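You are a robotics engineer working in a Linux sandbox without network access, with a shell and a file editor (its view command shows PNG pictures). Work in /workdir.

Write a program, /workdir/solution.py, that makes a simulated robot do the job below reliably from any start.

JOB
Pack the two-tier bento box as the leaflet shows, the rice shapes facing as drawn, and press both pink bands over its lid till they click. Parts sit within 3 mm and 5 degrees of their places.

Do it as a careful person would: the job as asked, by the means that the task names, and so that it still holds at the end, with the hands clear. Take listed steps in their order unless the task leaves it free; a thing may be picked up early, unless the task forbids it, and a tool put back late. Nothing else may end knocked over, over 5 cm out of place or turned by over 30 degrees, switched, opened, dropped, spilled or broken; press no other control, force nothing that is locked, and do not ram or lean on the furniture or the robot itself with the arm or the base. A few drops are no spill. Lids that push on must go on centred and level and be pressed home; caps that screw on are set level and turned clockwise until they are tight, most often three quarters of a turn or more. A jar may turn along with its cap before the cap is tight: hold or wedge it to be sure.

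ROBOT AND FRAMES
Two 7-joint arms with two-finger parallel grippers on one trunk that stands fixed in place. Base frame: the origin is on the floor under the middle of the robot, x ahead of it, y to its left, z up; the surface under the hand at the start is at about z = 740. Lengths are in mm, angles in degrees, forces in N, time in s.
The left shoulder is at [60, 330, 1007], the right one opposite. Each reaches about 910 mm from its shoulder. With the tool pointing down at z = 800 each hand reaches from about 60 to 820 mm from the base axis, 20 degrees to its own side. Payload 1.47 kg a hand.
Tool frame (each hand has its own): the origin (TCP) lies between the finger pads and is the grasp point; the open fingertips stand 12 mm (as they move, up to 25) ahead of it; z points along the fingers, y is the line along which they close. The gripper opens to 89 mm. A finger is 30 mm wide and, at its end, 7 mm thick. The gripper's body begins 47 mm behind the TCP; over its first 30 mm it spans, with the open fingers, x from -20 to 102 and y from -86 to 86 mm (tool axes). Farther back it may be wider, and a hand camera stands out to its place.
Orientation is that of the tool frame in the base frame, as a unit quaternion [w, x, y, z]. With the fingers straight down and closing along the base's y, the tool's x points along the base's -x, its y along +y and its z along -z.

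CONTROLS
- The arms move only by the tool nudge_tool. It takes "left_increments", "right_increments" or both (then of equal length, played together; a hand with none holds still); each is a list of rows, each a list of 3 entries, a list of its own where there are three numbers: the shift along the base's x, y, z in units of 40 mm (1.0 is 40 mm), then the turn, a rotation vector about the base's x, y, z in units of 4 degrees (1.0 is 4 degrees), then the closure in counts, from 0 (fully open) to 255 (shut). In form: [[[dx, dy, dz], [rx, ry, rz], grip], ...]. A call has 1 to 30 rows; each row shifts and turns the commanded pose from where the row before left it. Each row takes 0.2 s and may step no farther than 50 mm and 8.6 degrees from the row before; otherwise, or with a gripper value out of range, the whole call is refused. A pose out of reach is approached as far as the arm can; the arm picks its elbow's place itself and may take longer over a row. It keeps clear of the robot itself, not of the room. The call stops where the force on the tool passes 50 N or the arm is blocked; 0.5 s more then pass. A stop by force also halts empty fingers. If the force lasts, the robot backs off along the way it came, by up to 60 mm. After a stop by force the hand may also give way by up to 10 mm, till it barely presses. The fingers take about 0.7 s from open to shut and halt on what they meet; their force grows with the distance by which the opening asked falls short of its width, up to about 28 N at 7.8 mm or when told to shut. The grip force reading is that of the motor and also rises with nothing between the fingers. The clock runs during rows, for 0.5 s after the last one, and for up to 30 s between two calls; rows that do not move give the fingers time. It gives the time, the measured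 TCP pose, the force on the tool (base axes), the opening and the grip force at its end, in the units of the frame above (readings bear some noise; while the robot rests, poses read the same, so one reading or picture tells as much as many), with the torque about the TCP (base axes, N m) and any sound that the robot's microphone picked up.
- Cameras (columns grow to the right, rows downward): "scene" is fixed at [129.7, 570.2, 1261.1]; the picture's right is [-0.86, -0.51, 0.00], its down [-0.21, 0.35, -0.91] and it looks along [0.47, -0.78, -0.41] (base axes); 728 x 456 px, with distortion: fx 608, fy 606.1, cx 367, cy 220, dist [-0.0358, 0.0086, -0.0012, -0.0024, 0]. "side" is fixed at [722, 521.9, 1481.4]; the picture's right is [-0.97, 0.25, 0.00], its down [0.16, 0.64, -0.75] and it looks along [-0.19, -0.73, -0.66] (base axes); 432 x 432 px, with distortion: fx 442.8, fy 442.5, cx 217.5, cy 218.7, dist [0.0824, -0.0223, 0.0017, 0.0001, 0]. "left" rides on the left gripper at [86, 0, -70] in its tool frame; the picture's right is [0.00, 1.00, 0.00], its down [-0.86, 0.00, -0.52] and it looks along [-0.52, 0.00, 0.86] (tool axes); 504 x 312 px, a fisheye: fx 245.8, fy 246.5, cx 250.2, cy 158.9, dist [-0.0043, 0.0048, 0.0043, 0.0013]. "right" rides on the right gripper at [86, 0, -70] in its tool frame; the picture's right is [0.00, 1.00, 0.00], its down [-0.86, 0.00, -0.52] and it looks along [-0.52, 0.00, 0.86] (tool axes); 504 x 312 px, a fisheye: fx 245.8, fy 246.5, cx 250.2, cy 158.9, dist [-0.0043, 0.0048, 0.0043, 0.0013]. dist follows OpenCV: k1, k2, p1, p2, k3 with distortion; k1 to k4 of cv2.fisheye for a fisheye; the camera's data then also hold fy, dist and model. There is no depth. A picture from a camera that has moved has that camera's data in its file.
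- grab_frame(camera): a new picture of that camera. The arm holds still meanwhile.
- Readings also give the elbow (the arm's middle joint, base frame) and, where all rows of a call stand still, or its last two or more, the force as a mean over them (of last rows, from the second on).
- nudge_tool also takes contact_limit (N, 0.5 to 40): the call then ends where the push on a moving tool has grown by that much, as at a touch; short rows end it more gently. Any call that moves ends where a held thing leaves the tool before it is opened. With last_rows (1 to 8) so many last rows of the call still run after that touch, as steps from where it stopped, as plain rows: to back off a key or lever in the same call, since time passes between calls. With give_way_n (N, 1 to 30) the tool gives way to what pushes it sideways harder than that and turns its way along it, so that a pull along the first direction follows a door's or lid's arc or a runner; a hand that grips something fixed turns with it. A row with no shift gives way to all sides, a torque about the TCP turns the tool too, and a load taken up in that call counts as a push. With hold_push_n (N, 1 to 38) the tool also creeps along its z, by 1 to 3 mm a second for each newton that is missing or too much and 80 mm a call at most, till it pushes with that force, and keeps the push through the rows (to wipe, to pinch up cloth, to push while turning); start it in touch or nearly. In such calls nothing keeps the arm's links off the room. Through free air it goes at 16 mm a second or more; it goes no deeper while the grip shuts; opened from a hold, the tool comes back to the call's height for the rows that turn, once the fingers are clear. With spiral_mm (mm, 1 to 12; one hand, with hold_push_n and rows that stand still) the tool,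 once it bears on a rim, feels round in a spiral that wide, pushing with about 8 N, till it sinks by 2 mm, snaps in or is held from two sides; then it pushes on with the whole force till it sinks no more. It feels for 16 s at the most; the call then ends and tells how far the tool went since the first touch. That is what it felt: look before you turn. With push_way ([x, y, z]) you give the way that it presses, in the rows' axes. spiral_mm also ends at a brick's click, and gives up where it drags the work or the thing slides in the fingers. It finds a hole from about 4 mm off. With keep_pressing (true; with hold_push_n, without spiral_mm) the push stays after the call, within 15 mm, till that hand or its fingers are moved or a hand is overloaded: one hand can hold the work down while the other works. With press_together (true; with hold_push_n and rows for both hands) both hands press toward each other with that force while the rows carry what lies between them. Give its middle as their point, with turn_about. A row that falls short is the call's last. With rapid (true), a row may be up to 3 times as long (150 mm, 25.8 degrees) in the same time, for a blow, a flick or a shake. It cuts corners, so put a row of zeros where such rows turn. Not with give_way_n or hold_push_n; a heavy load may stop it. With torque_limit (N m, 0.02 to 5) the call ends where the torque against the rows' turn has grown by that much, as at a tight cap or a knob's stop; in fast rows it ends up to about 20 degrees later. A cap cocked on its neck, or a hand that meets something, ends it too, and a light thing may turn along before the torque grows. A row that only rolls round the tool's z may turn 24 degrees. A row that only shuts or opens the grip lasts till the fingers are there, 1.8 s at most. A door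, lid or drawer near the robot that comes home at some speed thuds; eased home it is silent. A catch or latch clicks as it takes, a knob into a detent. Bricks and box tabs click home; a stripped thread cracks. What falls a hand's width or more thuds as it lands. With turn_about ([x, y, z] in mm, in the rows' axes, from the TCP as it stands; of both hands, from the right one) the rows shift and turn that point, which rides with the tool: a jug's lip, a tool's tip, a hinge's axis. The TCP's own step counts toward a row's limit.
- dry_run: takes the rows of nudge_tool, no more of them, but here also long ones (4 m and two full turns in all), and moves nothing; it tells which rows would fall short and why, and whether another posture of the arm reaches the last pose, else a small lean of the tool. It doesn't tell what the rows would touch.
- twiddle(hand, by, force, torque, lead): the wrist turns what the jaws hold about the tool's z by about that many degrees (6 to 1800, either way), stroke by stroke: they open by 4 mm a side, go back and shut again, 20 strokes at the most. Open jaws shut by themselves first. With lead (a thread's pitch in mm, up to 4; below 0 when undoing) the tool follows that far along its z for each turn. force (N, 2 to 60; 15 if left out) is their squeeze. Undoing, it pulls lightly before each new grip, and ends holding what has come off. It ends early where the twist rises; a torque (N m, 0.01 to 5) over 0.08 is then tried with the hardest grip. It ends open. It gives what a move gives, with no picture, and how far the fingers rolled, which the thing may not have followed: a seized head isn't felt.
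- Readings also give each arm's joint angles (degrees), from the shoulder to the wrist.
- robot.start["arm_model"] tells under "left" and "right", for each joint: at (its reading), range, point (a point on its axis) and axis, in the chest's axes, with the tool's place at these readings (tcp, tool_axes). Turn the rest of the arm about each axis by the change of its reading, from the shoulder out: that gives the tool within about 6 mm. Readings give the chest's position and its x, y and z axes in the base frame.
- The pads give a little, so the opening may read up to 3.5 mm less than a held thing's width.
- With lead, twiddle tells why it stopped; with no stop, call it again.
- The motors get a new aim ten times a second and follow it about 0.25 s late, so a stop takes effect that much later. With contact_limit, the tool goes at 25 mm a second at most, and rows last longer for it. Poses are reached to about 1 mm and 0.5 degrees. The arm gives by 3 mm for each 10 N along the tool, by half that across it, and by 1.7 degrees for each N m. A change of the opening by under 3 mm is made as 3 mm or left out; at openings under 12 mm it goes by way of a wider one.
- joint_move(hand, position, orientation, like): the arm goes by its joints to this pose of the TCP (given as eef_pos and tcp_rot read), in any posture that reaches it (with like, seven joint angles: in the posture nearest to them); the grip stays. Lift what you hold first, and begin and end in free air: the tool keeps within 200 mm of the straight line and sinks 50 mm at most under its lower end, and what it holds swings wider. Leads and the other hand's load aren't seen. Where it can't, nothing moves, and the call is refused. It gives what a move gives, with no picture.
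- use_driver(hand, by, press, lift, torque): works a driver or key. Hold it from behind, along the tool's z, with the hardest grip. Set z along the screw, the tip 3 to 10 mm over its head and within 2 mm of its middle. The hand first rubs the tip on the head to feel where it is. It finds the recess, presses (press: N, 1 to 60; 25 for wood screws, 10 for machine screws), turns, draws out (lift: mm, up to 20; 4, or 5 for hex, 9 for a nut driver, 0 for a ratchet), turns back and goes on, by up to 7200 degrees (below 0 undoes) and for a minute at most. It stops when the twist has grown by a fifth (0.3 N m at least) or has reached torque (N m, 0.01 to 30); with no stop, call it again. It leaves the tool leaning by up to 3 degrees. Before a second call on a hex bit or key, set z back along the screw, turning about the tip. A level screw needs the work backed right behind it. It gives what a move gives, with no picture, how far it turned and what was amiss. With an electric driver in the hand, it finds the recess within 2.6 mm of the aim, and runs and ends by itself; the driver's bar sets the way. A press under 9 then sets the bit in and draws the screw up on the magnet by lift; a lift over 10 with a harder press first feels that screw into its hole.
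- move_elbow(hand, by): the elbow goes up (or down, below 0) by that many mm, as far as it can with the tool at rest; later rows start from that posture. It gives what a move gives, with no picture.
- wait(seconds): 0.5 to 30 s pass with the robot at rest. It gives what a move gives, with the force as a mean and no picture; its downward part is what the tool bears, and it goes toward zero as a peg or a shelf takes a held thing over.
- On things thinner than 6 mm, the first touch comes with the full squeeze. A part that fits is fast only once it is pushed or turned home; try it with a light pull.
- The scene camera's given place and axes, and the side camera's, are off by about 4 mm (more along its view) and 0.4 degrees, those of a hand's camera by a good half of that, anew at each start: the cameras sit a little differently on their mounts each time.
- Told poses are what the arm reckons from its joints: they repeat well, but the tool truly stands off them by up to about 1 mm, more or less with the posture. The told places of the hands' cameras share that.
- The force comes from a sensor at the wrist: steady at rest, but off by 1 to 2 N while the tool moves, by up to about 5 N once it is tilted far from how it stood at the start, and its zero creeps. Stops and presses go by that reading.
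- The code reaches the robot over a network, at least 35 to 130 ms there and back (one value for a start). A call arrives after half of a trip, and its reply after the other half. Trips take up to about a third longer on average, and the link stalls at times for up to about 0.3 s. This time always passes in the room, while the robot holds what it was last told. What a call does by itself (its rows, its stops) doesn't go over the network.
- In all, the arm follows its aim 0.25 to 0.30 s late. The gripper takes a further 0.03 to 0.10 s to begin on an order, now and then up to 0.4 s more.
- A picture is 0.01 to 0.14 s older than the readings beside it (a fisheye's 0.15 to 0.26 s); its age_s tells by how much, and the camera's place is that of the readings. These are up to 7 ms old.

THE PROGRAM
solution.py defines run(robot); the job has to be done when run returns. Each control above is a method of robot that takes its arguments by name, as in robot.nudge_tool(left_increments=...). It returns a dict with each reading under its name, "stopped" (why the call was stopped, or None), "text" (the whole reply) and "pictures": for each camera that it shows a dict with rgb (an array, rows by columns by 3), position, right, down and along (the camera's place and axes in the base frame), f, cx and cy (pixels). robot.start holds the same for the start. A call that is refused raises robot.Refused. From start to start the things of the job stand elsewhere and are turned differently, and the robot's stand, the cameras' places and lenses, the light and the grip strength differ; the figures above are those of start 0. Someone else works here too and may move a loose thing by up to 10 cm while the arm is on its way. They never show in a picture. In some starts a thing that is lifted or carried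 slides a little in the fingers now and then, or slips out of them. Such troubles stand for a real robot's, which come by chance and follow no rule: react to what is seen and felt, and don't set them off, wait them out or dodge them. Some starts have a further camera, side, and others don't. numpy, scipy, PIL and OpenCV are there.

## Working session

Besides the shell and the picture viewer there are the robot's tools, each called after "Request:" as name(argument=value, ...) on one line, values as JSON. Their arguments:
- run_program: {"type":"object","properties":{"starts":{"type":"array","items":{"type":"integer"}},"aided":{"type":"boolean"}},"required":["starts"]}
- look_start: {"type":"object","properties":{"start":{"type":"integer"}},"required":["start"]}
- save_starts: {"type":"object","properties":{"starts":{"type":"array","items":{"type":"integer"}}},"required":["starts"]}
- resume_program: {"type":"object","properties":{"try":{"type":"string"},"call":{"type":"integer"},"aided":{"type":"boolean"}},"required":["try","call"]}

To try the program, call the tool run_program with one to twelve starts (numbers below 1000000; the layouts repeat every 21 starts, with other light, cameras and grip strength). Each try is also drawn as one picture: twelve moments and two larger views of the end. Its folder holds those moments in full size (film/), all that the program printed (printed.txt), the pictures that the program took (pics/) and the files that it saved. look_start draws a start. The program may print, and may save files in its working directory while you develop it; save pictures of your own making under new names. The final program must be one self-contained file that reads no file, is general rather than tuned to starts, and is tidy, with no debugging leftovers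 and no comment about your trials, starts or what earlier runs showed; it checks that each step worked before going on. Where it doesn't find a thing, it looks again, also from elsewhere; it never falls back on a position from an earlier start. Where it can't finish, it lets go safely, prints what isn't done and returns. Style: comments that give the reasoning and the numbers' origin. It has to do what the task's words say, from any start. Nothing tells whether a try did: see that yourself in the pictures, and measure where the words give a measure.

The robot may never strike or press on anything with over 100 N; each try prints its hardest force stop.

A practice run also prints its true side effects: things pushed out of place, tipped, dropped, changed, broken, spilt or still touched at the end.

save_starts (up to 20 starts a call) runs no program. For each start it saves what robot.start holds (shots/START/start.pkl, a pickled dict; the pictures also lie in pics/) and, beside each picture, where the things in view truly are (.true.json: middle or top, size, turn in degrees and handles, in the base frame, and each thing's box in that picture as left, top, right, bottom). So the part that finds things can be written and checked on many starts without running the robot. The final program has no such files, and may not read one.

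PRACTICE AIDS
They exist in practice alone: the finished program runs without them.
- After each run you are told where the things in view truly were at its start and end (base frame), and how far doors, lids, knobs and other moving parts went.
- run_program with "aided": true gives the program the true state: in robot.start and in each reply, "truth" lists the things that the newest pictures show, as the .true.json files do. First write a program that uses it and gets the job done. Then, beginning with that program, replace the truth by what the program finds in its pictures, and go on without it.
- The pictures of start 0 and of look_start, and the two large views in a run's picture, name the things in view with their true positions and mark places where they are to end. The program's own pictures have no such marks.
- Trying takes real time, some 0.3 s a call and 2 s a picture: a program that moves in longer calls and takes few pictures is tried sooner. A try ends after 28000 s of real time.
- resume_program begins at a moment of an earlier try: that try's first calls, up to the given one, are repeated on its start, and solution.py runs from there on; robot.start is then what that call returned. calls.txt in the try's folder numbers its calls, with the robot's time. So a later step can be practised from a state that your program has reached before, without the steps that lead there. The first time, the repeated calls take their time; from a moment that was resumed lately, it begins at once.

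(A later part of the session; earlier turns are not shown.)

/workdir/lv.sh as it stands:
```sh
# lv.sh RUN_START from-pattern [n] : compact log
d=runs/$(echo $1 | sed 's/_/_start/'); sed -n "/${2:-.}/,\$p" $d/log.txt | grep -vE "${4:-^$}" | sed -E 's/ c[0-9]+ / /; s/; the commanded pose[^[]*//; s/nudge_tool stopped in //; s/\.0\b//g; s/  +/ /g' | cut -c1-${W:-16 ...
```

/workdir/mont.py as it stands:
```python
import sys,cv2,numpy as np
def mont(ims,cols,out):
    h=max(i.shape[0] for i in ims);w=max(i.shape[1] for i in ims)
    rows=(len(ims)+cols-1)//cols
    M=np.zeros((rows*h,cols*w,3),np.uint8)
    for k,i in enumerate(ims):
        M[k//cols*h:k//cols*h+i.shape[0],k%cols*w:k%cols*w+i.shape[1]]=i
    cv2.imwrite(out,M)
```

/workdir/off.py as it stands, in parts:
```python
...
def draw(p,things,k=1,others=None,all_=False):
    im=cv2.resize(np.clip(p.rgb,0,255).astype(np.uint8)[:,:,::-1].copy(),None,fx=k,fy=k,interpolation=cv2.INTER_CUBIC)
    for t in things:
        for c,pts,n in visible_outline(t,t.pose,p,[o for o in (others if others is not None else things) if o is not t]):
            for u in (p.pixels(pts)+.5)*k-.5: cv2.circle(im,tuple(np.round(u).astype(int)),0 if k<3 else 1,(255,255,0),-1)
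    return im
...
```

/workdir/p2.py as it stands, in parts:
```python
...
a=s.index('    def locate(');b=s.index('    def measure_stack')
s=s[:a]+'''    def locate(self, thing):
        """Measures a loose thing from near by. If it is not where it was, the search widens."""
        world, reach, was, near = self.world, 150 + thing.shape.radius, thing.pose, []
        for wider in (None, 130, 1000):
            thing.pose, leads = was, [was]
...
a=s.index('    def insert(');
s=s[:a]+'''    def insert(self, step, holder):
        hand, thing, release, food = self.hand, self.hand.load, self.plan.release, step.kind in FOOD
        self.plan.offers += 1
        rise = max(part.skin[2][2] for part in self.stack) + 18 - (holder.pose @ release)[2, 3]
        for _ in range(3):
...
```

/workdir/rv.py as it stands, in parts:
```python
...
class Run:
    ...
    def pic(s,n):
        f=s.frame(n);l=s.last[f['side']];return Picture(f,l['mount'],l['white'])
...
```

```bash
cd /workdir && cat src/e_arm.py
```

```text
# ----------------------------------------------------------------------------------------- arms
# Links and joint ranges as robot.start['arm_model'] gives them. The left arm counts every other
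# joint the other way round. The ranges keep 10 degrees in hand for corrections. The wrist is
# never bent backward, since joint_move will not take a load through the straight wrist.

SHOULDER = {'left': np.array([60., 330, 1007]), 'right': np.array([60., -330, 1007])}
SENSE = {'left': np.array([-1., 1, -1, 1, -1, 1, -1]), 'right': np.ones(7)}
UPPER_ARM, FOREARM, WRIST = np.array([52.5, 0, 293]), np.array([-77.5, 0, 342.5]), np.array([-76, 0, 246.8])
LOWEST = np.array([-165, -106, -165, 7, -165, 3, -165])
HIGHEST = np.array([165, 108, 165, 171, 165, 168, 165])
HALF_TURN = np.diag([-1., -1, 1])
# Balls of these radii cover the forearm and, with these centres in the tool frame, the hand.
# Toward the wrist the forearm bulges outward, since it holds the wrist from that side.
RADII = np.array([80, 80, 80, 72, 68, 68, 70, 85, 70])
BULGES = (0, 0, 8, 16, 24, 24)
HAND_BALLS = np.array([(0, 0, -170), (30, 0, -90), (0, 0, -30)])
# A resting hand is out of the other's way and clear of everything.
REST = {'left': shift(320, 380, 1000) @ turn(z=270) @ DOWN, 'right': shift(320, -300, 1000) @ turn(z=270) @ DOWN}


def round_z(angles):
    c, s, o = np.cos(angles), np.sin(angles), np.zeros_like(angles)
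    return np.stack([c, -s, o, s, c, o, o, o, o + 1], -1).reshape(-1, 3, 3)


def round_y(angles):
    c, s, o = np.cos(angles), np.sin(angles), np.zeros_like(angles)
    return np.stack([c, o, s, o, o + 1, o, -s, o, c], -1).reshape(-1, 3, 3)


def forward(side, joints):
    """For rows of joint angles: the tool's poses, and the centres of balls that cover the arm."""
    q = np.radians(np.atleast_2d(joints) * SENSE[side]).T
    upper = round_z(q[0]) @ round_y(q[1]) @ round_z(q[2])
    fore = upper @ round_y(q[3])
    flange = fore @ round_z(q[4]) @ round_y(q[5])
    outward = -SENSE[side][0] * flange[:, :, 1]
    elbow = SHOULDER[side] + upper @ UPPER_ARM
    wrist = elbow + fore @ FOREARM
    tools = np.tile(np.eye(4), (len(wrist), 1, 1))
    tools[:, :3, :3], tools[:, :3, 3] = flange @ round_z(q[6]) @ HALF_TURN, wrist + flange @ WRIST
    balls = [elbow + (wrist - elbow) * k / 5 + bulge * outward for k, bulge in enumerate(BULGES)]
    return tools, np.stack(balls + [tools[:, :3] @ (*centre, 1) for centre in HAND_BALLS], 1)


def postures(side, tool):
    """Joint angles that reach a pose, and how awkward each set is. With the last joint chosen,
    the wrist's place is known and the other six follow in closed form."""
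    q7 = np.radians(np.tile(np.arange(-165, 165.1, 1.5), 2))
    flange = tool[:3, :3] @ HALF_TURN @ round_z(-q7)
    reach = tool[:3, 3] - flange @ WRIST - SHOULDER[side]
    a, b = np.linalg.norm(UPPER_ARM), np.linalg.norm(FOREARM)
    bend = ((reach ** 2).sum(1) - a * a - b * b) / (2 * a * b)
    q4 = np.arctan2(*UPPER_ARM[::2]) - np.arctan2(*FOREARM[::2]) + np.arccos(np.clip(bend, -1, 1))
    in_fore, in_flange = round_y(-q4) @ UPPER_ARM + FOREARM, np.einsum('nji,nj->ni', flange, reach)
    pitch = in_fore[:, 2] / np.hypot(in_flange[:, 0], in_flange[:, 2])
    q6 = np.arctan2(-in_flange[:, 0], in_flange[:, 2])
    q6 += np.repeat([1, -1], len(q7) // 2) * np.arccos(np.clip(pitch, -1, 1))
    rolled = flange @ round_y(-q6)
    across = np.einsum('nji,nj->ni', rolled, reach) * np.sign(in_fore[:, :1])
    q5 = np.arctan2(-across[:, 1], across[:, 0])
    upper = rolled @ round_z(-q5) @ round_y(-q4)
    ahead = np.where((upper[:, :2, 2] * reach[:, :2]).sum(1) >= 0, 1, -1)
    q1, q3 = np.arctan2(*(ahead * upper[:, 1::-1, 2].T)), np.arctan2(ahead * upper[:, 2, 1], -ahead * upper[:, 2, 0])
    joints = np.degrees([q1, ahead * np.arccos(np.clip(upper[:, 2, 2], -1, 1)), q3, q4, q5, q6, q7]).T
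    joints[:, 5] = wrap(joints[:, 5] - 45) + 45
    spare = np.minimum(joints - LOWEST, HIGHEST - joints).min(1)
    # Left to itself the arm carries its elbow high over the line from shoulder to wrist. A
    # nearly straight arm is soft and slow to follow.
    elbow = upper @ UPPER_ARM
    level = unit(np.cross(reach, UP))
    aside, over = np.abs((elbow * level).sum(1)), (elbow * unit(np.cross(level, reach))).sum(1)
    awkward = (aside + .5 * (298 - elbow[:, 2]) + 4 * np.maximum(20 - spare, 0) + 1500 * np.maximum(bend - .8, 0))
    good = (np.abs(bend) < .97) & (np.abs(pitch) < 1.0005) & (spare >= 0) & (over > .6 * aside)
    return joints[good] * SENSE[side], awkward[good] / 100


# Counts of the gripper and the openings that they give.
COUNTS = ((252, 0), (230, 7.9), (200, 18.7), (170, 30), (150, 36.7), (130, 43.9), (100, 54), (50, 72), (0, 88.8))
OPEN = 88.8
# Free travel keeps this far from everything.
MARGIN = 14.0


class Hand:
    def __init__(self, side, robot, world):
        self.side, self.robot, self.world = side, robot, world
        self.other = None
        self.read(robot.start)
        # The pose and the grip that the arm was last told.
        self.aim, self.grip = self.tool, 0
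        self.mount, self.white = MOUNT, np.ones(3)
        # The thing in the jaws, and its pose in the tool frame.
        self.load = self.held = None
        self.lens = robot.start['pictures'][side]
        # Postures to which joint_move found no way.
        self.refused = np.zeros((0, 7))
        self.settle()

    def read(self, reply):
        w, *xyz = reply[f'{self.side}_tcp_rot']
        self.tool = shift(*reply[f'{self.side}_eef_pos'])
        self.tool[:3, :3] = Rotation.from_quat([*xyz, w]).as_matrix()
        self.joints = np.array(reply[f'{self.side}_joint angles'], float)
        self.opening, self.squeeze = reply[f'{self.side}_grip_width'], reply[f'{self.side}_grasp_force']
        self.force = np.array(reply[f'{self.side}_wrist_force'], float)

    def call(self, control, **arguments):
        try:
            reply = getattr(self.robot, control)(**arguments)
        except self.robot.Refused as refusal:
            raise Setback(f'{control} was refused: {refusal}') from refusal
        self.read(reply)
        self.other.read(reply)
        if self.load:
            self.load.pose = self.tool @ self.held
            if 'left the tool' in (reply['stopped'] or ''):
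                self.load.traces.insert(0, self.load.pose)
        return reply

    def nudge(self, way=np.zeros(3), spin=np.zeros(3), rows=1, **options):
        row = [(way / 40).tolist(), (spin / 4).tolist(), self.grip]
        return self.call('nudge_tool', **{f'{self.side}_increments': [row] * rows}, **options)

    def open(self, width):
        counts, widths = zip(*COUNTS)
        grip = round(np.interp(width, widths, counts)) if width else 255
        if grip != self.grip:
            self.grip = grip
            self.nudge()

    def move(self, goal, step=25.0, **options):
        """Goes straight to a pose in rows of so many mm. Returns why it stopped short, if it did.
        Rows add up on the pose last told, so that is what they are reckoned from."""
        start, way, spin = self.aim, (goal - self.aim)[:3, 3], rotation_between(self.aim, goal)
        rows = int(max(np.linalg.norm(way) / step, np.linalg.norm(spin) / 5)) + 1
        self.aim = goal
        for done in range(0, rows, 30):
            stopped = self.nudge(way / rows, spin / rows, min(30, rows - done), **options)['stopped']
            if stopped:
                part = (self.tool - start)[:3, 3] @ way / max(way @ way, 1e-9)
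                self.aim = about(start[:3, 3], turn(*spin * np.clip(part, 0, 1))) @ start
                self.aim = shift(*way * part) @ self.aim if 'commanded pose' in stopped else self.tool
                return stopped
        return None

    def go(self, goal, step=25.0, **options):
        """A straight move that has to arrive."""
        stopped = self.move(goal, step, **options)
        if stopped or distance(self.tool, goal) > 6:
            raise Setback(f'the {self.side} hand did not get there ({stopped})')

    def frame(self):
        """A picture is up to 0.26 s older than its readings, so the arm rests first."""
        self.call('wait', seconds=.5)
        frame = self.robot.grab_frame(camera=self.side)['pictures'][self.side]
        return dict(frame, tool=self.tool, opening=self.opening)

    def look(self):
        return Picture(self.frame(), self.mount, self.white)

    def shut(self, width):
        """The gripper may begin half a second late."""
        self.open(width)
        self.call('wait', seconds=.5)

    def grasp(self, thing, jaws, held):
        self.shut(jaws.grip)
        # Spreading fingers feel nothing.
        spreads = jaws.grip > jaws.width
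        for tighter in (.7, 1.4):
            if spreads or self.squeeze > 1.2:
                break
            # The gripper makes no change of under 3 mm. A ball that is held above its middle
            # would pop out of a tighter grip, so it is taken a little lower instead.
            self.open(jaws.grip + 4)
            if thing.kind in BALLS:
                self.go(backed_off(self.aim, -1))
            self.shut(jaws.grip - tighter * (thing.kind not in BALLS))
        if abs(self.opening - jaws.width) > min(4.5, jaws.width / 2) or (self.squeeze < .3 and not spreads):
            raise Setback(f'the jaws missed the {thing.kind}')
        # The pads centre the thing and turn it square to them; along them it stays where it stood.
        x, _, z = carry(inverse(self.tool), thing.middle) - carry(held, thing.shape.middle)
        self.load, self.held, thing.traces = thing, shift(x, 0, z) @ held, [thing.pose]

    def press(self):
        """Presses down by about 3 N more with each step until something clicks, eases off again
        and returns whether it did. Under load the arm sags outward by a third of the way that it
        is told down, so each step makes up for that and steers back over the spot."""
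        start, spot, clicked = self.aim, self.tool[:2, 3], False
        inward = unit(SHOULDER[self.side][:2] - spot)
        for _ in range(20):
            way = np.r_[.8 * inward + .6 * (spot - self.tool[:2, 3]) + .1 * self.force[:2], -2.5]
            self.aim = shift(*way) @ self.aim
            clicked = bool(self.nudge(way).get('heard'))
            # Catches take up to about 35 N.
            if clicked or self.force[2] > 41:
                break
        self.move(start, 5)
        return clicked

    def settle(self):
        """Notes where the arm stands, for the other one to keep clear of."""
        self.idle = forward(self.side, self.joints)[1][0]

    def park(self):
        if distance(self.tool, REST[self.side]) > 5:
            self.travel(REST[self.side])
            self.settle()

    def arm_gap(self, balls):
        """For each row of balls, how far the forearm stays from the room, and all from the other arm."""
        apart = np.linalg.norm(balls[:, :, None] - self.other.idle, axis=-1) - RADII - RADII[:, None] - 10
        return np.minimum((self.world.room_gap(balls) - RADII)[:, :6].min(1), apart.min((1, 2)))

    def gap(self, tool, opening=None, ignore=None, limit=MARGIN):
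        """How far the hand, with what it holds, stays from everything at a pose."""
        boxes = hand_boxes(round(self.opening if opening is None else opening, 1))
        gap = self.world.gap(tool, boxes, (ignore, self.load), limit)
        if self.load and ignore is not self.load:
            gap = min(gap, self.world.gap(tool @ self.held, self.load.shape.bounds, (self.load,), limit))
        return gap

    def shunned(self, joints):
        return (np.abs(joints[:, None] - self.refused).max(2) < 10).any(1)

    def posture(self, tool, like=None):
        """The best joint angles for a pose and their cost, or None. If angles to be like are
        given, that counts for more than ease."""
        joints, cost = postures(self.side, tool)
        if len(joints):
            change = np.abs(joints - (self.joints if like is None else like)).max(1)
            cost = cost + change / (300 if like is None else 15)
            gaps = self.arm_gap(forward(self.side, joints)[1])
            cost = np.where((gaps > 5) & ~self.shunned(joints), cost + np.maximum(30 - gaps, 0) / 15, np.inf)
            if cost.min() < np.inf:
                return joints[cost.argmin()], cost.min()
        return None

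    def waypoints(self, start, end):
        """Cuts a move of the joints into pieces so short that the arm can take no other way. With
        a load, joint_move refuses a piece that tips it by more than about 60 degrees."""
        ups = forward(self.side, np.linspace(start, end, 9))[0][:, 2, :3]
        tipping = sum(map(angle_between, ups, ups[1:])) if self.load else 0
        pieces = int(max(*np.abs(end - start) / (45, 45, 45, 45, 60, 60, 150), tipping / 35)) + 1
        return np.linspace(start, end, pieces + 1)[1:]

    def way_is_clear(self, start, end, margin, slack):
        """Checks a straight way between two postures. slack: (place, gap) pairs of the journey's
        ends, which may lie closer to things than the margin."""
        if self.shunned(self.waypoints(start, end)).any():
            return False
        rough = forward(self.side, np.linspace(start, end, 9))[0]
        swept = np.abs(np.diff(rough[:, :3] @ (110, 80, 0, 1), axis=0)).sum() + np.abs(end - start).max()
        tools, balls = forward(self.side, np.linspace(start, end, int(swept / 16) + 3))
        # An arm that starts too near to something may leave, but not come nearer.
        gaps = self.arm_gap(balls)
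        if gaps.min() < min(gaps[0] - 3, 0):
            return False
        for tool in tools:
            need = min([margin] + [gap - 1.5 + .15 * np.linalg.norm(tool[:2, 3] - place) for place, gap in slack])
            if self.gap(tool) < need - .01:
                return False
        return True

    def route(self, goal, like=None, margin=MARGIN):
        """Postures that lead to a pose, or None. joint_move heeds no obstacle, so each leg is checked
        here; legs are only checked once they are part of the shortest way that is left."""
        last = self.posture(goal, like)
        if last is None:
            return None
        nodes = [self.joints, last[0]]
        for tool, joints in ((self.tool, self.joints), (goal, last[0])):
            # Ways out: up, back, off the wall, and to the open air where the wrist can turn over.
            level, aloft = turn(z=yaw_of(tool @ DOWN)) @ DOWN, np.array([450, SHOULDER[self.side][1] * .4, 1020])
            ways = (0, 0, 60), -90 * tool[:3, 2], (-30, 30, 150), (0, 90, 70), aloft - tool[:3, 3]
            vias = [shift(*way) @ tool for way in ways]
            vias += [shift(*tool[:2, 3] * .85, 1000) @ level, shift(*aloft) @ level]
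            nodes += [found[0] for found in (self.posture(via, joints) for via in vias) if found]
        nodes = np.array(nodes)
        slack = [(tool[:2, 3], self.gap(tool)) for tool in (self.tool, goal)]
        cost = (np.abs(nodes[:, None] - nodes) * (1, 1, 1, 1, .6, .6, .4)).max(2) + 15
        clear = set()
        while True:
            before = dijkstra(cost, indices=0, return_predecessors=True)[1]
            if before[1] < 0:
                return None
            path = [1]
            while path[0]:
                path.insert(0, before[path[0]])
            for leg in zip(path, path[1:]):
                if leg not in clear and not self.way_is_clear(*nodes[list(leg)], margin, slack):
                    cost[leg] = np.inf
                    break
                clear.add(leg)
            else:
                return list(nodes[path])

    def travel(self, goal, then=None):
        """Goes to a pose by the joints, and by another way if joint_move refuses one. It arrives
        in a posture that also suits the pose to which it will then move straight."""
        found = None if then is None else self.posture(then)
        like = found and found[0]
        for _ in range(4):
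            path = self.route(goal, like) or self.route(goal, like, MARGIN / 3)
            if not path:
                break
            if all(self.swing(joints, goal if np.array_equal(joints, path[-1]) else forward(self.side, joints)[0][0])
                   for leg in zip(path, path[1:]) for joints in self.waypoints(*leg)):
                return
        raise Setback(f'the {self.side} arm has no free way')

    def swing(self, joints, tool):
        """Returns whether joint_move took the order."""
        x, y, z, w = Rotation.from_matrix(tool[:3, :3]).as_quat().tolist()
        try:
            stopped = self.call('joint_move', hand=self.side, position=tool[:3, 3].tolist(),
                                orientation=[w, x, y, z], like=joints.tolist())['stopped']
        except Setback:
            self.refused = np.vstack([self.refused, joints])
            return False
        self.aim = self.tool if stopped else tool
        if stopped:
            raise Setback(f'the {self.side} arm stopped on its way ({stopped})')
        return True
```

```bash
cd /workdir && for s in 2 0 16; do echo "#### $s"; W=260 sh lv.sh 036_$s "== lid" 42; done
```

```text
#### 2
1120s p137 == lid (0, 0, 45)
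1132s p139 locate lid 801.3,-224.4,740 y88.1 t0 m0.39 | true [800, -225, 760] y-92 t0 err [ 1.3 0.6 -0.5] dy0.1
1132s p139 take right 795.4,-224.2,787.2 y178.1 t15 [66 48 0 58]
1140s p140 hover 800.8,-224.3,740.3 y88.2 t0 m0.38 e0.42 w0.31 | true [800, -225, 760] y-92 t0 err [ 0.8 0.7 -0.2] dy0.2
1143s p140 grip 48 27.9 [-0.2 0.6 0. ]
1154s p141 stack 342.6,-39.2,779 y-88.5 t0 m0.36 e0.57 w0.44 | true [343, -40, 804] y91 t0 err [-0.4 0.8 0.5] dy0.5
1154s p141 load 48 27.8 | true [378, -40, 862] y91 t2 err [0.7 0.9 5.4] dy0
1158s p141 .. row 4 (right hand): touch [([349.6, -39.2, 879.4], [-0.1, 0.5, -0.8])]
1158s p141 SETBACK the lid does not go in m0.36 e0.57 w0.44
1160s p141 == lid (0, 0, 45)
1162s p142 stack 342.3,-39.5,779 y-88.7 t0 m0.35 e0.55 w0.42 | true [343, -40, 804] y91 t0 err [-0.7 0.5 0.5] dy0.3
1162s p142 load 48 27.9 | true [378, -38, 862] y91 t1 err [-0.1 -0.3 5.5] dy0.4
1166s p142 .. row 4 (right hand): touch [([348.4, -39.5, 878.2], [-0.1, 0.6, -0.9])]
1166s p142 SETBACK the lid does not go in m0.35 e0.55 w0.42
1168s p142 == lid (0, 0, 45)
1177s p142 .. row 8 (right hand): touch [([795.5, -224.3, 793.9], [-0.4, 0.4, -0.1])]
1177s p142 release 801.5,-224.5,746.2 y88.3 t0.1 [-0.4 0.4 -0.1] 27.7
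1194s p144 locate lid 802.5,-224.4,740 y88.3 t0 m0.52 | true [801, -225, 760] y-92 t0 err [ 1.5 0.6 -0.5] dy0.3
1194s p144 take right 796.6,-224.2,787.2 y178.3 t15 [66 48 0 58]
1204s p145 hover 802.3,-224,740.3 y88.3 t0 m0.41 e0.47 w0.37 | true [801, -225, 760] y-92 t0 err [ 1.3 1. -0.2] dy0.3
1206s p145 grip 48 27.9 [-0.5 0.5 -0.1]
1217s p146 stack 342.3,-39.8,779 y-88.7 t0 m0.34 e0.54 w0.43 | true [343, -40, 804] y91 t0 err [-0.7 0.2 0.5] dy0.3
1217s p146 load 48 27.5 | true [378, -40, 862] y91 t0 err [-0.1 0.2 5.7] dy0.2
1221s p146 .. row 4 (right hand): touch [([348.6, -40.1, 876.3], [-0.4, 0.2, 0.3])]
1221s p146 SETBACK the lid does not go in m0.34 e0.54 w0.43
1223s p146 == lid (0, 0, 45)
1225s p147 stack 342.3,-39.6,779 y-88.6 t0 m0.35 e0.55 w0.45 | true [343, -40, 804] y91 t0 err [-0.7 0.4 0.5] dy0.4
1225s p147 load 48 28.1 | true [378, -39, 862] y91 t0 err [-0.4 -0.4 5.4] dy0.2
1229s p147 .. row 4 (right hand): touch [([348.5, -39.6, 876.4], [-0.7, 0.2, -0.4])]
1229s p147 SETBACK the lid does not go in m0.35 e0.55 w0.45
1231s p147 == lid (0, 0, 45)
1240s p147 .. row 8 (right hand): touch [([797, -223.9, 792.5], [-0.6, -0.2, 0])]
1240s p147 release 802.9,-224.1,745.3 y88.4 t0.1 [-0.6 -0.2 0. ] 27.3
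1257s p149 locate lid 803.2,-223.9,740 y88.5 t0 m0.53 | true [802, -224, 760] y-92 t0 err [ 1.2 0.1 -0.5] dy0.5
1257s p149 take right 797.3,-223.8,787.2 y178.5 t15 [66 48 0 58]
1266s p150 hover 802.7,-223.4,740.3 y88.5 t0 m0.50 e0.59 w0.56 | true [802, -224, 760] y-92 t0 err [ 0.7 0.6 -0.2] dy0.5
1269s p150 grip 48 27.7 [-0.6 0.4 -0.1]
1280s p151 stack 342.4,-39.6,779 y-88.8 t0 m0.33 e0.54 w0.43 | true [343, -40, 804] y91 t0 err [-0.6 0.4 0.5] dy0.2
1280s p151 load 48 27.4 | true [378, -39, 867] y91 t0 err [-0.2 -0.3 0.4] dy0.2
1284s p151 .. row 4 (right hand): touch [([347.9, -39.8, 870.7], [-0.2, 0.4, 0.1])]
1284s p151 release 342.3,-39.9,824.1 y-88.8 t0.2 [-0.2 0.4 0.1] 28
1290s p152 stack 342.3,-38.7,824 y-88.6 t0 m0.38 e0.53 w0.49 | true [343, -40, 843] y91 t0 err [-0.7 1.3 0.5] dy0.4
#### 0
1149s p140 == lid (0, 0, 45)
1165s p142 locate lid 794.5,-211,740 y90.8 t0 m0.55 | true [794, -211, 760] y-90 t0 err [ 0.5 0. -0.5] dy0.8
1165s p142 take right 788.6,-211.1,787.2 y-179.2 t15 [66 48 0 58]
1175s p143 hover 794.1,-211,740.2 y90.7 t0 m0.45 e0.52 w0.49 | true [794, -211, 760] y-90 t0 err [ 0.1 0. -0.3] dy0.7
1178s p143 grip 48 28 [-0.7 0.7 -0.7]
1188s p144 stack 342,-40,779 y-89.4 t0 m0.35 e0.52 w0.40 | true [342, -39, 804] y90 t0 err [ 0. -1. 0.5] dy0.6
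1188s p144 load 48 28.1 | true [377, -38, 867] y90 t1 err [ 0.4 -1.1 0.3] dy0.6
1192s p144 .. row 4 (right hand): touch [([348, -39.8, 872.1], [-0.2, 0.6, -1.6])]
1192s p144 release 342.2,-39.9,824.8 y-89.4 t0.1 [-0.2 0.6 -1.6] 27.7
1198s p145 stack 342.1,-40.3,824 y-89.4 t0 m0.32 e0.48 w0.41 | true [342, -39, 843] y90 t0 err [ 0.1 -1.3 0.5] dy0.6
1198s p145 RESULT lid [0. 0.] 0,0,0 y-0 t0 m0.32 e0.48 w0.41 true [0. 0.] y0 t0 z824
1198s p145 == band (-55, 0, -74)
1209s p147 locate band 659.1,-0.8,740 y135.2 t0 m0.72 
1209s p147 take right 659.1,-0.8,860 y-134.8 t0 [40 22 0 28]
1216s p148 hover 659.9,-1.8,739.8 y135 t0 m0.70 e0.74 w0.70 
1218s p148 grip 22.1 28.4 [-0.2 0.7 -0.1]
1225s p149 stack 342.8,-39.9,824 y-90.4 t0 m0.32 e0.47 w0.43 | true [342, -39, 843] y90 t0 err [ 0.8 -0.9 0.5] dy-0.4
1225s p149 load 22.1 28.1 
1236s p149 .. row 1 (right hand): touch [([342.4, 15.5, 869], [-0.4, 0.6, 0.1])]
1240s p149 .. nudge_tool snap [([341.8, 16, 867.7], [-1.1, 0.4, 17.6])]
1241s p149 PRESS True [-0.1 0.2 -0.1][-1. -0. 8.] [ 0. -0.1 -0.3][-2. -0. 16.] [-0.4 -0.6 -1.1][-1. 2. -3.] [-0.6 0.5 -1.3][-1. 0. 18.]
1241s p149 release 342.8,15.6,748.3 y89.9 t0.4 [-1. 1.8 -2.7] 28.3
1248s p150 stack 343.7,-40.3,824 y-90.4 t0 m0.36 e0.47 w0.43 | true [343, -40, 843] y90 t0 err [ 0.7 -0.3 0.5] dy-0.4
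1253s p151 stack 342.2,-40,824 y-90.1 t0 m0.33 e0.54 w0.48 | true [343, -40, 843] y90 t0 err [-0.8 0. 0.5] dy-0.1
1253s p151 RESULT band [2.1 0.2] -0.5,-2,0 y-0.2 t0 m0.40 e0.62 w0.42 
1253s p151 == band (55, 0, -74)
1264s p153 locate band 641.1,-220.4,740 y0.1 t0 m0.75 
1264s p153 take right 641.1,-220.4,860 y-89.9 t0 [40 22 0 28]
1271s p154 hover 640.5,-221.3,739.9 y0.1 t0 m0.76 e0.87 w0.83 
1274s p154 grip 22.1 28.1 [-0.1 0.6 -0.2]
1281s p155 stack 343,-41.3,824 y-90 t0 m0.23 e0.42 w0.40 | true [343, -40, 843] y90 t0 err [-0. -1.3 0.5] dy-0
1281s p155 load 22.1 27.9 
1292s p155 .. row 1 (right hand): touch [([343.3, -95.9, 869.6], [-0.1, 0.6, 0])]
1305s p155 .. nudge_tool snap [([342.7, -97.1, 866.9], [0.2, 0.4, -5])]
1305s p155 PRESS False [-0.2 -0.2 -0.2][-1. 1. 9.] [-0.1 0.2 -1.4][-2. 0. 16.] [-0.2 1.2 -1.8][-3. 2. 24.] [-0.4 1.2 -2.1][-3. 3. 30.] [-0.6 1.1 -2.9][-4. 3. 38.] [-0.4 0.8 -4.9][-4. 3. 43.] [-0.4 0.8 -4.9][-4. 3. 43.]
1305s p155 release 342.5,-97.3,746.6 y89.9 t0.1 [ 0.2 0.4 -5. ] 27.8
1324s p155 PRESS False [ 0.3 0.2 -0.1][ 1. -0. 7.] [ 0.2 0.2 -0.2][ 0. -2. 16.] [ 0.2 0.1 -0.2][-1. -1. 24.] [ 0.1 0. -0.3][-0. -2. 33.] [ 0.1 -0.1 -0.3][-2. -2. 42.] [ 0.1 -0.1 -0.3][-2. -2. 42.]
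1324s p155 SETBACK the band does not click m0.23 e0.42 w0.40
1329s p155 == band (55, 0, -74)
1337s p157 locate band 341.4,-97.2,750 y-89.9 t0 m0.09 
1337s p157 ROOM band
1337s p157 ASIDE band
#### 16
1126s p147 == lid (0, 0, 45)
1139s p149 locate lid 800.7,-124,740 y88.1 t0 m0.58 | true [800, -125, 760] y-92 t0 err [ 0.7 1. -0.5] dy0.1
1139s p149 take right 791.1,-123.7,785.8 y-1.9 t25 [66 48 0 58]
1148s p150 hover 800.1,-124.3,740.1 y88 t0 m0.28 e0.51 w0.48 | true [800, -125, 760] y-92 t0 err [ 0.1 0.7 -0.4] dy0
1151s p150 grip 48 27.5 [ 1. 1.2 -0.2]
1159s p151 stack 341.8,-16.7,779 y-90.5 t0 m0.20 e0.40 w0.36 | true [342, -17, 804] y89 t0 err [-0.2 0.3 0.5] dy0.5
1159s p151 load 48 28 | true [377, -18, 867] y-91 t0 err [ 0.3 -0.3 0. ] dy0.3
1163s p151 .. row 4 (right hand): touch [([332.6, -16, 870.1], [1.6, 1.3, -0.6])]
1163s p151 release 342.1,-16.3,824.3 y89.3 t0.2 [ 1.6 1.3 -0.6] 27.2
1169s p152 stack 341.4,-16.1,824 y-90.8 t0 m0.48 e0.58 w0.56 | true [342, -16, 843] y-91 t0 err [-0.6 -0.1 0.5] dy0.2
1169s p152 RESULT lid [0. 0.] 0,0,0 y0 t0 m0.48 e0.58 w0.56 true [-1. -0.] y-180 t0 z824
1169s p152 == band (-55, 0, -74)
1176s p154 locate band 518.4,-55.9,740 y86.6 t0 m0.69 
1176s p154 take right 518.4,-55.9,860 y176.6 t0 [40 22 0 28]
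1184s p155 hover 518.9,-56.1,739.8 y86.6 t0 m0.60 e0.78 w0.67 
1186s p155 grip 22.1 27.9 [ 1.5 1. -0.4]
1192s p156 stack 341.8,-16.3,824 y-89.9 t0 m0.46 e0.50 w0.49 | true [342, -16, 843] y-91 t0 err [-0.2 -0.3 0.5] dy1.1
1192s p156 load 22.1 27.9 
1196s p156 .. row 8 (right hand): the held thing left the tool[([341.2, 38.6, 959.7], [1.3, 1, -0.8])]
1196s p156 SETBACK the band does not go in m0.46 e0.50 w0.49
1198s p156 SETBACK the band has slipped out m0.46 e0.50 w0.49
1200s p156 == band (-55, 0, -74)
1225s p161 locate band 343.1,47.2,800 y-91.9 t90 m0.14 
1225s p161 ASIDE band
1225s p161 ROOM band
1225s p161 SETBACK no hand can take the band m0.04 e0.10 w0.07
1227s p161 == band (-55, 0, -74)
1234s p163 locate band 294.8,4.7,800 y-0.5 t90 m0.18 
1234s p163 ASIDE band
1234s p163 ROOM band
1234s p163 SETBACK no hand can take the band m0.11 e0.23 w0.05
1235s p163 == band (-55, 0, -74)
1242s p165 locate band 294.2,8.6,800 y-1.5 t90 m0.23 
1242s p165 ASIDE band
1242s p165 ROOM band
1242s p165 SETBACK no hand can take the band m0.23 e0.38 w0.23
1244s p165 == band (-55, 0, -74)
1250s p167 locate band 294.2,8.7,800 y-1.1 t90 m0.18 
1250s p167 ASIDE band
1250s p167 ROOM band
1250s p167 SETBACK no hand can take the band m0.21 e0.36 w0.20
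1252s p167 == band (-55, 0, -74)
```

```bash
cd /workdir && cat rv.py; ls runs/036_start0 runs/036_start0/film; grep -n -E "slipped|left the tool|SETBACK" runs/036_start*/log.txt | grep -v "no hand can take the band" | cut -c10-170
```

```text
# rv.py: pictures of a run of the real program
import sys,glob,pickle,cv2,numpy as np
from bento import *
from mont import mont
from off import draw,kind_of
np.set_printoptions(precision=1,suppress=True,linewidth=200)
class Run:
    def __init__(s,name):
        s.d=glob.glob(f'runs/{name}*')[0] if '_' not in name else f"runs/{name.split('_')[0]}_start{name.split('_')[1]}"
        s.F={f['n']:f for f in pickle.load(open(s.d+'/frames.pkl','rb'))}
        s.files=[f for f in sorted(glob.glob(s.d+'/pics/*.png'),key=lambda f:int(f.split('/')[-1].split('_')[0])) if '/000_' not in f]
        s.last={}
        for f in s.F.values(): s.last[f['side']]=f
    def frame(s,n): return dict(s.F[n],rgb=cv2.imread(s.files[n-1])[:,:,::-1].copy())
    def pic(s,n):
        f=s.frame(n);l=s.last[f['side']];return Picture(f,l['mount'],l['white'])
    def things(s,n): return [Thing(k,p) for k,p in s.F[n]['things']]
    def truth(s,n):
        out=[]
        for t in s.F[n]['truth'] or []:
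            k=kind_of(t['name'])
            if k is None: continue
            sh=SHAPES[k];th=Thing(k,shift(*t['centre'])@turn(z=t['yaw'])@shift(0,-4.1*(k=='triangle'),-sh.height/2));th.t=t;out.append(th)
        return out
def zoom(p,things,c,r=60,k=3,others=None,g=.8):
    M=np.array([[k,0,-(c[0]-r)*k],[0,k,-(c[1]-r)*k]],float)
    im=cv2.warpAffine(np.clip(p.rgb,0,255).astype(np.uint8)[:,:,::-1].copy(),M,(int(2*r*k),int(2*r*k)),flags=cv2.INTER_CUBIC)
    im=(255*(im/255.)**g).astype(np.uint8)
    for t in things:
        for _,pts,n in visible_outline(t,t.pose,p,[o for o in (others or things) if o is not t and o.kind not in('leaflets','tray')]):
            for u in p.pixels(pts)@M[:,:2].T+M[:,2]: cv2.circle(im,tuple(np.round(u).astype(int)),1,(255,255,0),-1)
    return im
class Fake:
    class Refused(Exception): pass
    def __init__(s,st): s.start=pickle.load(open(f'shots/{st}/start.pkl','rb'))
def job_at(R,n):
    j=Job(Fake(0));F=R.F[n];W=j.world;W.things=R.things(n);W.wall=F['wall'];W.left=F['left'];W.floor=TABLE
    for h in j.hands:
        if h.side==F['side']: h.joints=F['joints'];h.tool=h.aim=F['tool'];h.opening=F['opening'];j.hand=h
        h.mount=R.last[h.side]['mount']
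    o=j.hand.other;o.joints=o.posture(REST[o.side])[0];o.tool=o.aim=REST[o.side];o.settle()
    return j
if __name__=='__main__':
    R=Run(sys.argv[1]);ims=[]
    k=float(sys.argv[2])
    for n in map(int,sys.argv[4:]):
        p=R.pic(n);im=draw(p,[t for t in R.things(n) if t.kind not in('leaflets','tray')],k if k>1 else 1)
        cv2.putText(im,str(n),(2,14),0,.5,(0,255,255),1);ims.append(im if k>=1 else cv2.resize(im,None,fx=k,fy=k,interpolation=cv2.INTER_AREA))
    mont(ims,int(sys.argv[3]),'v/a.png')
runs/036_start0:
calls.txt
film
film.png
frames.pkl
log.txt
pics
printed.txt
solution.py

runs/036_start0/film:
00_0s.png
01_34s.png
02_110s.png
03_156s.png
04_219s.png
05_340s.png
06_473s.png
07_722s.png
08_845s.png
09_994s.png
10_1223s.png
11_1416s.png
start0/log.txt:48:268s c183 p34    .. nudge_tool stopped in row 1 (right hand): the held thing left the tool; the commanded pose is now the measured one  [([526.
start0/log.txt:49:268s c183 p34  SETBACK the right hand did not get there (stopped in row 1 (right ha m0.10 e0.35 w0.24
start0/log.txt:162:754s c542 p89  SETBACK the tomato has moved m0.00 e0.00 w0.00
start0/log.txt:293:1324s c957 p155  SETBACK the band does not click m0.23 e0.42 w0.40
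start12/log.txt:48:265s c187 p34    .. nudge_tool stopped in row 1 (right hand): the held thing left the tool; the commanded pose is now the measured one  [([616
start12/log.txt:49:265s c187 p34  SETBACK the right hand did not get there (stopped in row 1 (right ha m0.34 e0.49 w0.34
start12/log.txt:146:654s c486 p79  SETBACK the meatball is not in its place m0.04 e0.21 w0.10
start12/log.txt:148:751s c562 p101  SETBACK the meatball is not to be seen m0.00 e0.05 w0.01
start12/log.txt:150:847s c638 p123  SETBACK the meatball is not to be seen m0.01 e0.03 w0.01
start12/log.txt:152:956s c726 p147  SETBACK the meatball is not to be seen m0.05 e0.11 w0.05
start12/log.txt:154:1056s c803 p169  SETBACK the meatball is not to be seen m0.02 e0.04 w0.01
start12/log.txt:156:1149s c879 p191  SETBACK the meatball is not to be seen m0.01 e0.04 w0.01
start12/log.txt:158:1255s c965 p215  SETBACK the meatball is not to be seen m0.01 e0.03 w0.02
start12/log.txt:160:1378s c1056 p239  SETBACK the meatball is not to be seen m0.06 e0.10 w0.01
start12/log.txt:162:1498s c1146 p263  SETBACK the meatball is not to be seen m0.02 e0.03 w0.01
start12/log.txt:164:1591s c1224 p285  SETBACK the meatball is not to be seen m0.05 e0.10 w0.03
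start16/log.txt:5:97s c58 p15  SETBACK the box has moved m0.00 e0.01 w0.00
start16/log.txt:69:382s c271 p50    .. joint_move stopped (right hand): the held thing left the tool; the commanded pose is now the measured one  [([392.5, -259.
start16/log.txt:70:382s c271 p50  SETBACK the right arm stopped on its way (stopped (right hand): the  m0.68 e0.70 w0.62
start16/log.txt:174:827s c611 p104    .. nudge_tool stopped in row 2 (right hand): the held thing left the tool; the commanded pose is now the measured one  [([5
start16/log.txt:175:827s c611 p104  SETBACK the right hand did not get there (stopped in row 2 (right ha m0.48 e0.69 w0.61
start16/log.txt:185:856s c632 p108  SETBACK the tomato is not in its place m0.00 e0.02 w0.01
start16/log.txt:283:1196s c911 p156    .. nudge_tool stopped in row 8 (right hand): the held thing left the tool; the commanded pose is now the measured one  [([
start16/log.txt:284:1196s c911 p156  SETBACK the band does not go in m0.46 e0.50 w0.49
start16/log.txt:285:1198s c913 p156  SETBACK the band has slipped out m0.46 e0.50 w0.49
start2/log.txt:163:756s c557 p90    .. nudge_tool stopped in row 1 (right hand): the held thing left the tool; the commanded pose is now the measured one  [([610
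start2/log.txt:164:756s c557 p90  SETBACK the right hand did not get there (stopped in row 1 (right ha m0.52 e0.64 w0.56
start2/log.txt:261:1158s c859 p141  SETBACK the lid does not go in m0.36 e0.57 w0.44
start2/log.txt:266:1166s c867 p142  SETBACK the lid does not go in m0.35 e0.55 w0.42
start2/log.txt:277:1221s c904 p146  SETBACK the lid does not go in m0.34 e0.54 w0.43
start2/log.txt:282:1229s c912 p147  SETBACK the lid does not go in m0.35 e0.55 w0.45
```

```bash
cd /workdir && export OMP_NUM_THREADS=1 && python - <<'E'
from rv import *
ims=[]
for r,ns in (('036_0',(155,156,157)),('036_16',(156,160,162))):
    R=Run(r)
    for n in ns:
        p=R.pic(n);im=draw(p,[],1);cv2.putText(im,f'{r} {n}',(2,14),0,.5,(0,255,255),1);ims.append(im)
mont(ims,3,'v/a.png')
E
W=300 sh lv.sh 036_2 "== band" 30; W=200 sh lv.sh 036_16 "== heart (57" 28
```

```text
1290s p152 == band (-55, 0, -74)
1297s p154 locate band 499.5,-201.8,740 y106.4 t0 m0.71 
1297s p154 take right 499.5,-201.8,860 y-163.6 t0 [40 22 0 28]
1303s p155 hover 499.8,-201.4,739.8 y106.3 t0 m0.68 e0.78 w0.61 
1306s p155 grip 21.9 28 [-0.8 0.3 0. ]
1312s p156 stack 342.2,-39.4,824 y-90 t0 m0.41 e0.50 w0.46 | true [343, -40, 843] y91 t0 err [-0.8 0.6 0.5] dy-1
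1312s p156 load 21.9 27.7 
1325s p156 .. nudge_tool snap [([341.5, 15.6, 867.4], [-1.7, -1.3, 12.4])]
1326s p156 PRESS True [-0.4 -0.1 -0.2][-0. -0. 8.] [-0.2 -0.4 -1.3][-0. 0. 0.] [-0.2 -0.4 -1.3][-2. -1. 12.]
1326s p156 release 341.8,16.1,747.7 y90 t0.3 [-0.2 0.3 0.2] 28
1332s p157 stack 342.7,-39.9,824 y-88.7 t0 m0.38 e0.43 w0.37 | true [342, -40, 843] y91 t0 err [0.7 0.1 0.5] dy0.3
1332s p157 RESULT band [1.2 1.2] -0.6,-1.1,0 y-1.2 t0 m0.49 e0.69 w0.48 
1332s p157 == band (55, 0, -74)
1342s p159 locate band 509.6,-296.3,740 y62 t0 m0.65 
1342s p159 take right 509.6,-296.3,860 y152 t0 [40 22 0 28]
1350s p160 hover 510,-296.8,739.7 y62 t0 m0.66 e0.71 w0.68 
1352s p160 grip 21.9 27.8 [-0.2 0.2 0. ]
1359s p161 stack 341.7,-39.6,824 y-88.2 t0 m0.36 e0.48 w0.46 | true [342, -40, 843] y91 t0 err [-0.3 0.4 0.5] dy0.8
1359s p161 load 21.9 28 
1372s p161 .. nudge_tool snap [([343.6, -96.3, 867.8], [0, -4.4, 22.3])]
1373s p161 PRESS True [-0.1 0.2 -0.2][-1. -1. 12.] [-0.2 0.2 -0.5][-3. -2. 21.] [-0.8 -0.8 -1.7][ 1. 0. -2.] [ 0.1 -2.1 -1.9][ 0. -4. 22.]
1373s p161 release 343.2,-94,747.8 y91.7 t0.5 [ 1. 0.3 -2.5] 27.6
1380s p162 stack 340.8,-38.4,824 y-89 t0 m0.31 e0.44 w0.42 | true [341, -39, 843] y91 t0 err [-0.2 0.6 0.5] dy0
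1387s p163 stack 340.4,-37.5,824 y-89 t0 m0.35 e0.47 w0.37 | true [341, -39, 843] y91 t0 err [-0.6 1.5 0.5] dy-0
1387s p163 RESULT band [2. 0.8] 1.9,0.6,0 y0.8 t0 m0.50 e0.64 w0.34 
347s p47 == heart (57, 0, 4)
364s p49 locate heart 389,-410.4,740 y18.4 t0 m0.66 | true [389, -410, 753] y17 t0 err [-0. -0.4 0.1] dy1.4
364s p49 ASIDE heart
364s p49 take right 384.5,-396.8,772.6 y-71.6 t15 [57.6 44.6 42.4 51. ]
375s p50 hover 388.6,-409.8,739.8 y18.2 t0 m0.68 e0.70 w0.62 | true [389, -410, 753] y17 t0 err [-0.4 0.2 -0.1] dy1.2
378s p50 grip 43.6 3.5 [1.2 1.1 3.4]
382s p50 .. joint_move stopped (right hand): the held thing left the tool[([392.5, -259.8, 840.5], [0.4, 0.6, 0.6])]
382s p50 SETBACK the right arm stopped on its way (stopped (right hand): the m0.68 e0.70 w0.62
383s p50 load 42 0.1 
383s p50 == heart (57, 0, 4)
387s p50 release 359.6,-197.8,740 y0 t0 [0.6 0.5 0.7] 0
424s p57 locate heart 427,-189,760.3 y145.4 t90 m0.71 | true [420, -200, 760] y-34 t90 err [-0.4 0.2 0.3] dy179.4
424s p57 ASIDE heart
424s p57 take right 412,-210.8,768.6 y-124.6 t45 [57.6 44.6 42.4 51. ]
440s p58 hover 427.1,-188.4,760.4 y145.5 t90 m0.43 e0.58 w0.50 | true [420, -200, 760] y-34 t90 err [-0.3 0.8 0.4] dy179.5
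442s p58 grip 43.2 3 [0.2 0.4 1.3]
451s p58 load 43.2 3.4 
453s p58 release 360.1,-198.7,745 y45.1 t14.9 [-0.4 0.4 0.3] 3.2
463s p60 locate heart 358.8,-196.9,740 y44.1 t0 m0.67 | true [359, -197, 753] y-136 t180 err [-0.2 0.1 0.1] dy-179.9
463s p60 take right 358.8,-196.9,773.9 y44.1 t0 [53.7 40.7 38.5 47.1]
475s p61 hover 357.9,-197.3,739.7 y44 t0 m0.77 e0.88 w0.82 | true [359, -197, 753] y-136 t180 err [-1.1 -0.3 -0.2] dy180
478s p61 grip 39.6 3.8 [0.3 0.7 1.3]
486s p62 stack 341.3,-17.5,740 y-90.2 t0 m0.59 e0.77 w0.75 | true [341, -18, 762] y-90 t0 err [0.3 0.5 0.5] dy-0.2
486s p62 load 39.6 3.5 | true [341, -76, 816] y90 t180 err [-0.1 0.8 -0. ] dy179.7
492s p62 release 341.2,-74.8,745.4 y-90.3 t0.2 [0. 0.6 0.4] 4.2
499s p63 stack 341,-17.7,740 y-90.2 t0 m0.40 e0.59 w0.51 | true [341, -18, 762] y-90 t0 err [0. 0.3 0.5] dy-0.2
499s p63 RESULT heart [0.7 0.2] 0.3,-0.6,-0 y-0.2 t0 m0.26 e0.42 w0.37 true [1. 0.2] y180 t180 z744
499s p63 == heart (-57, 0, 4)
```

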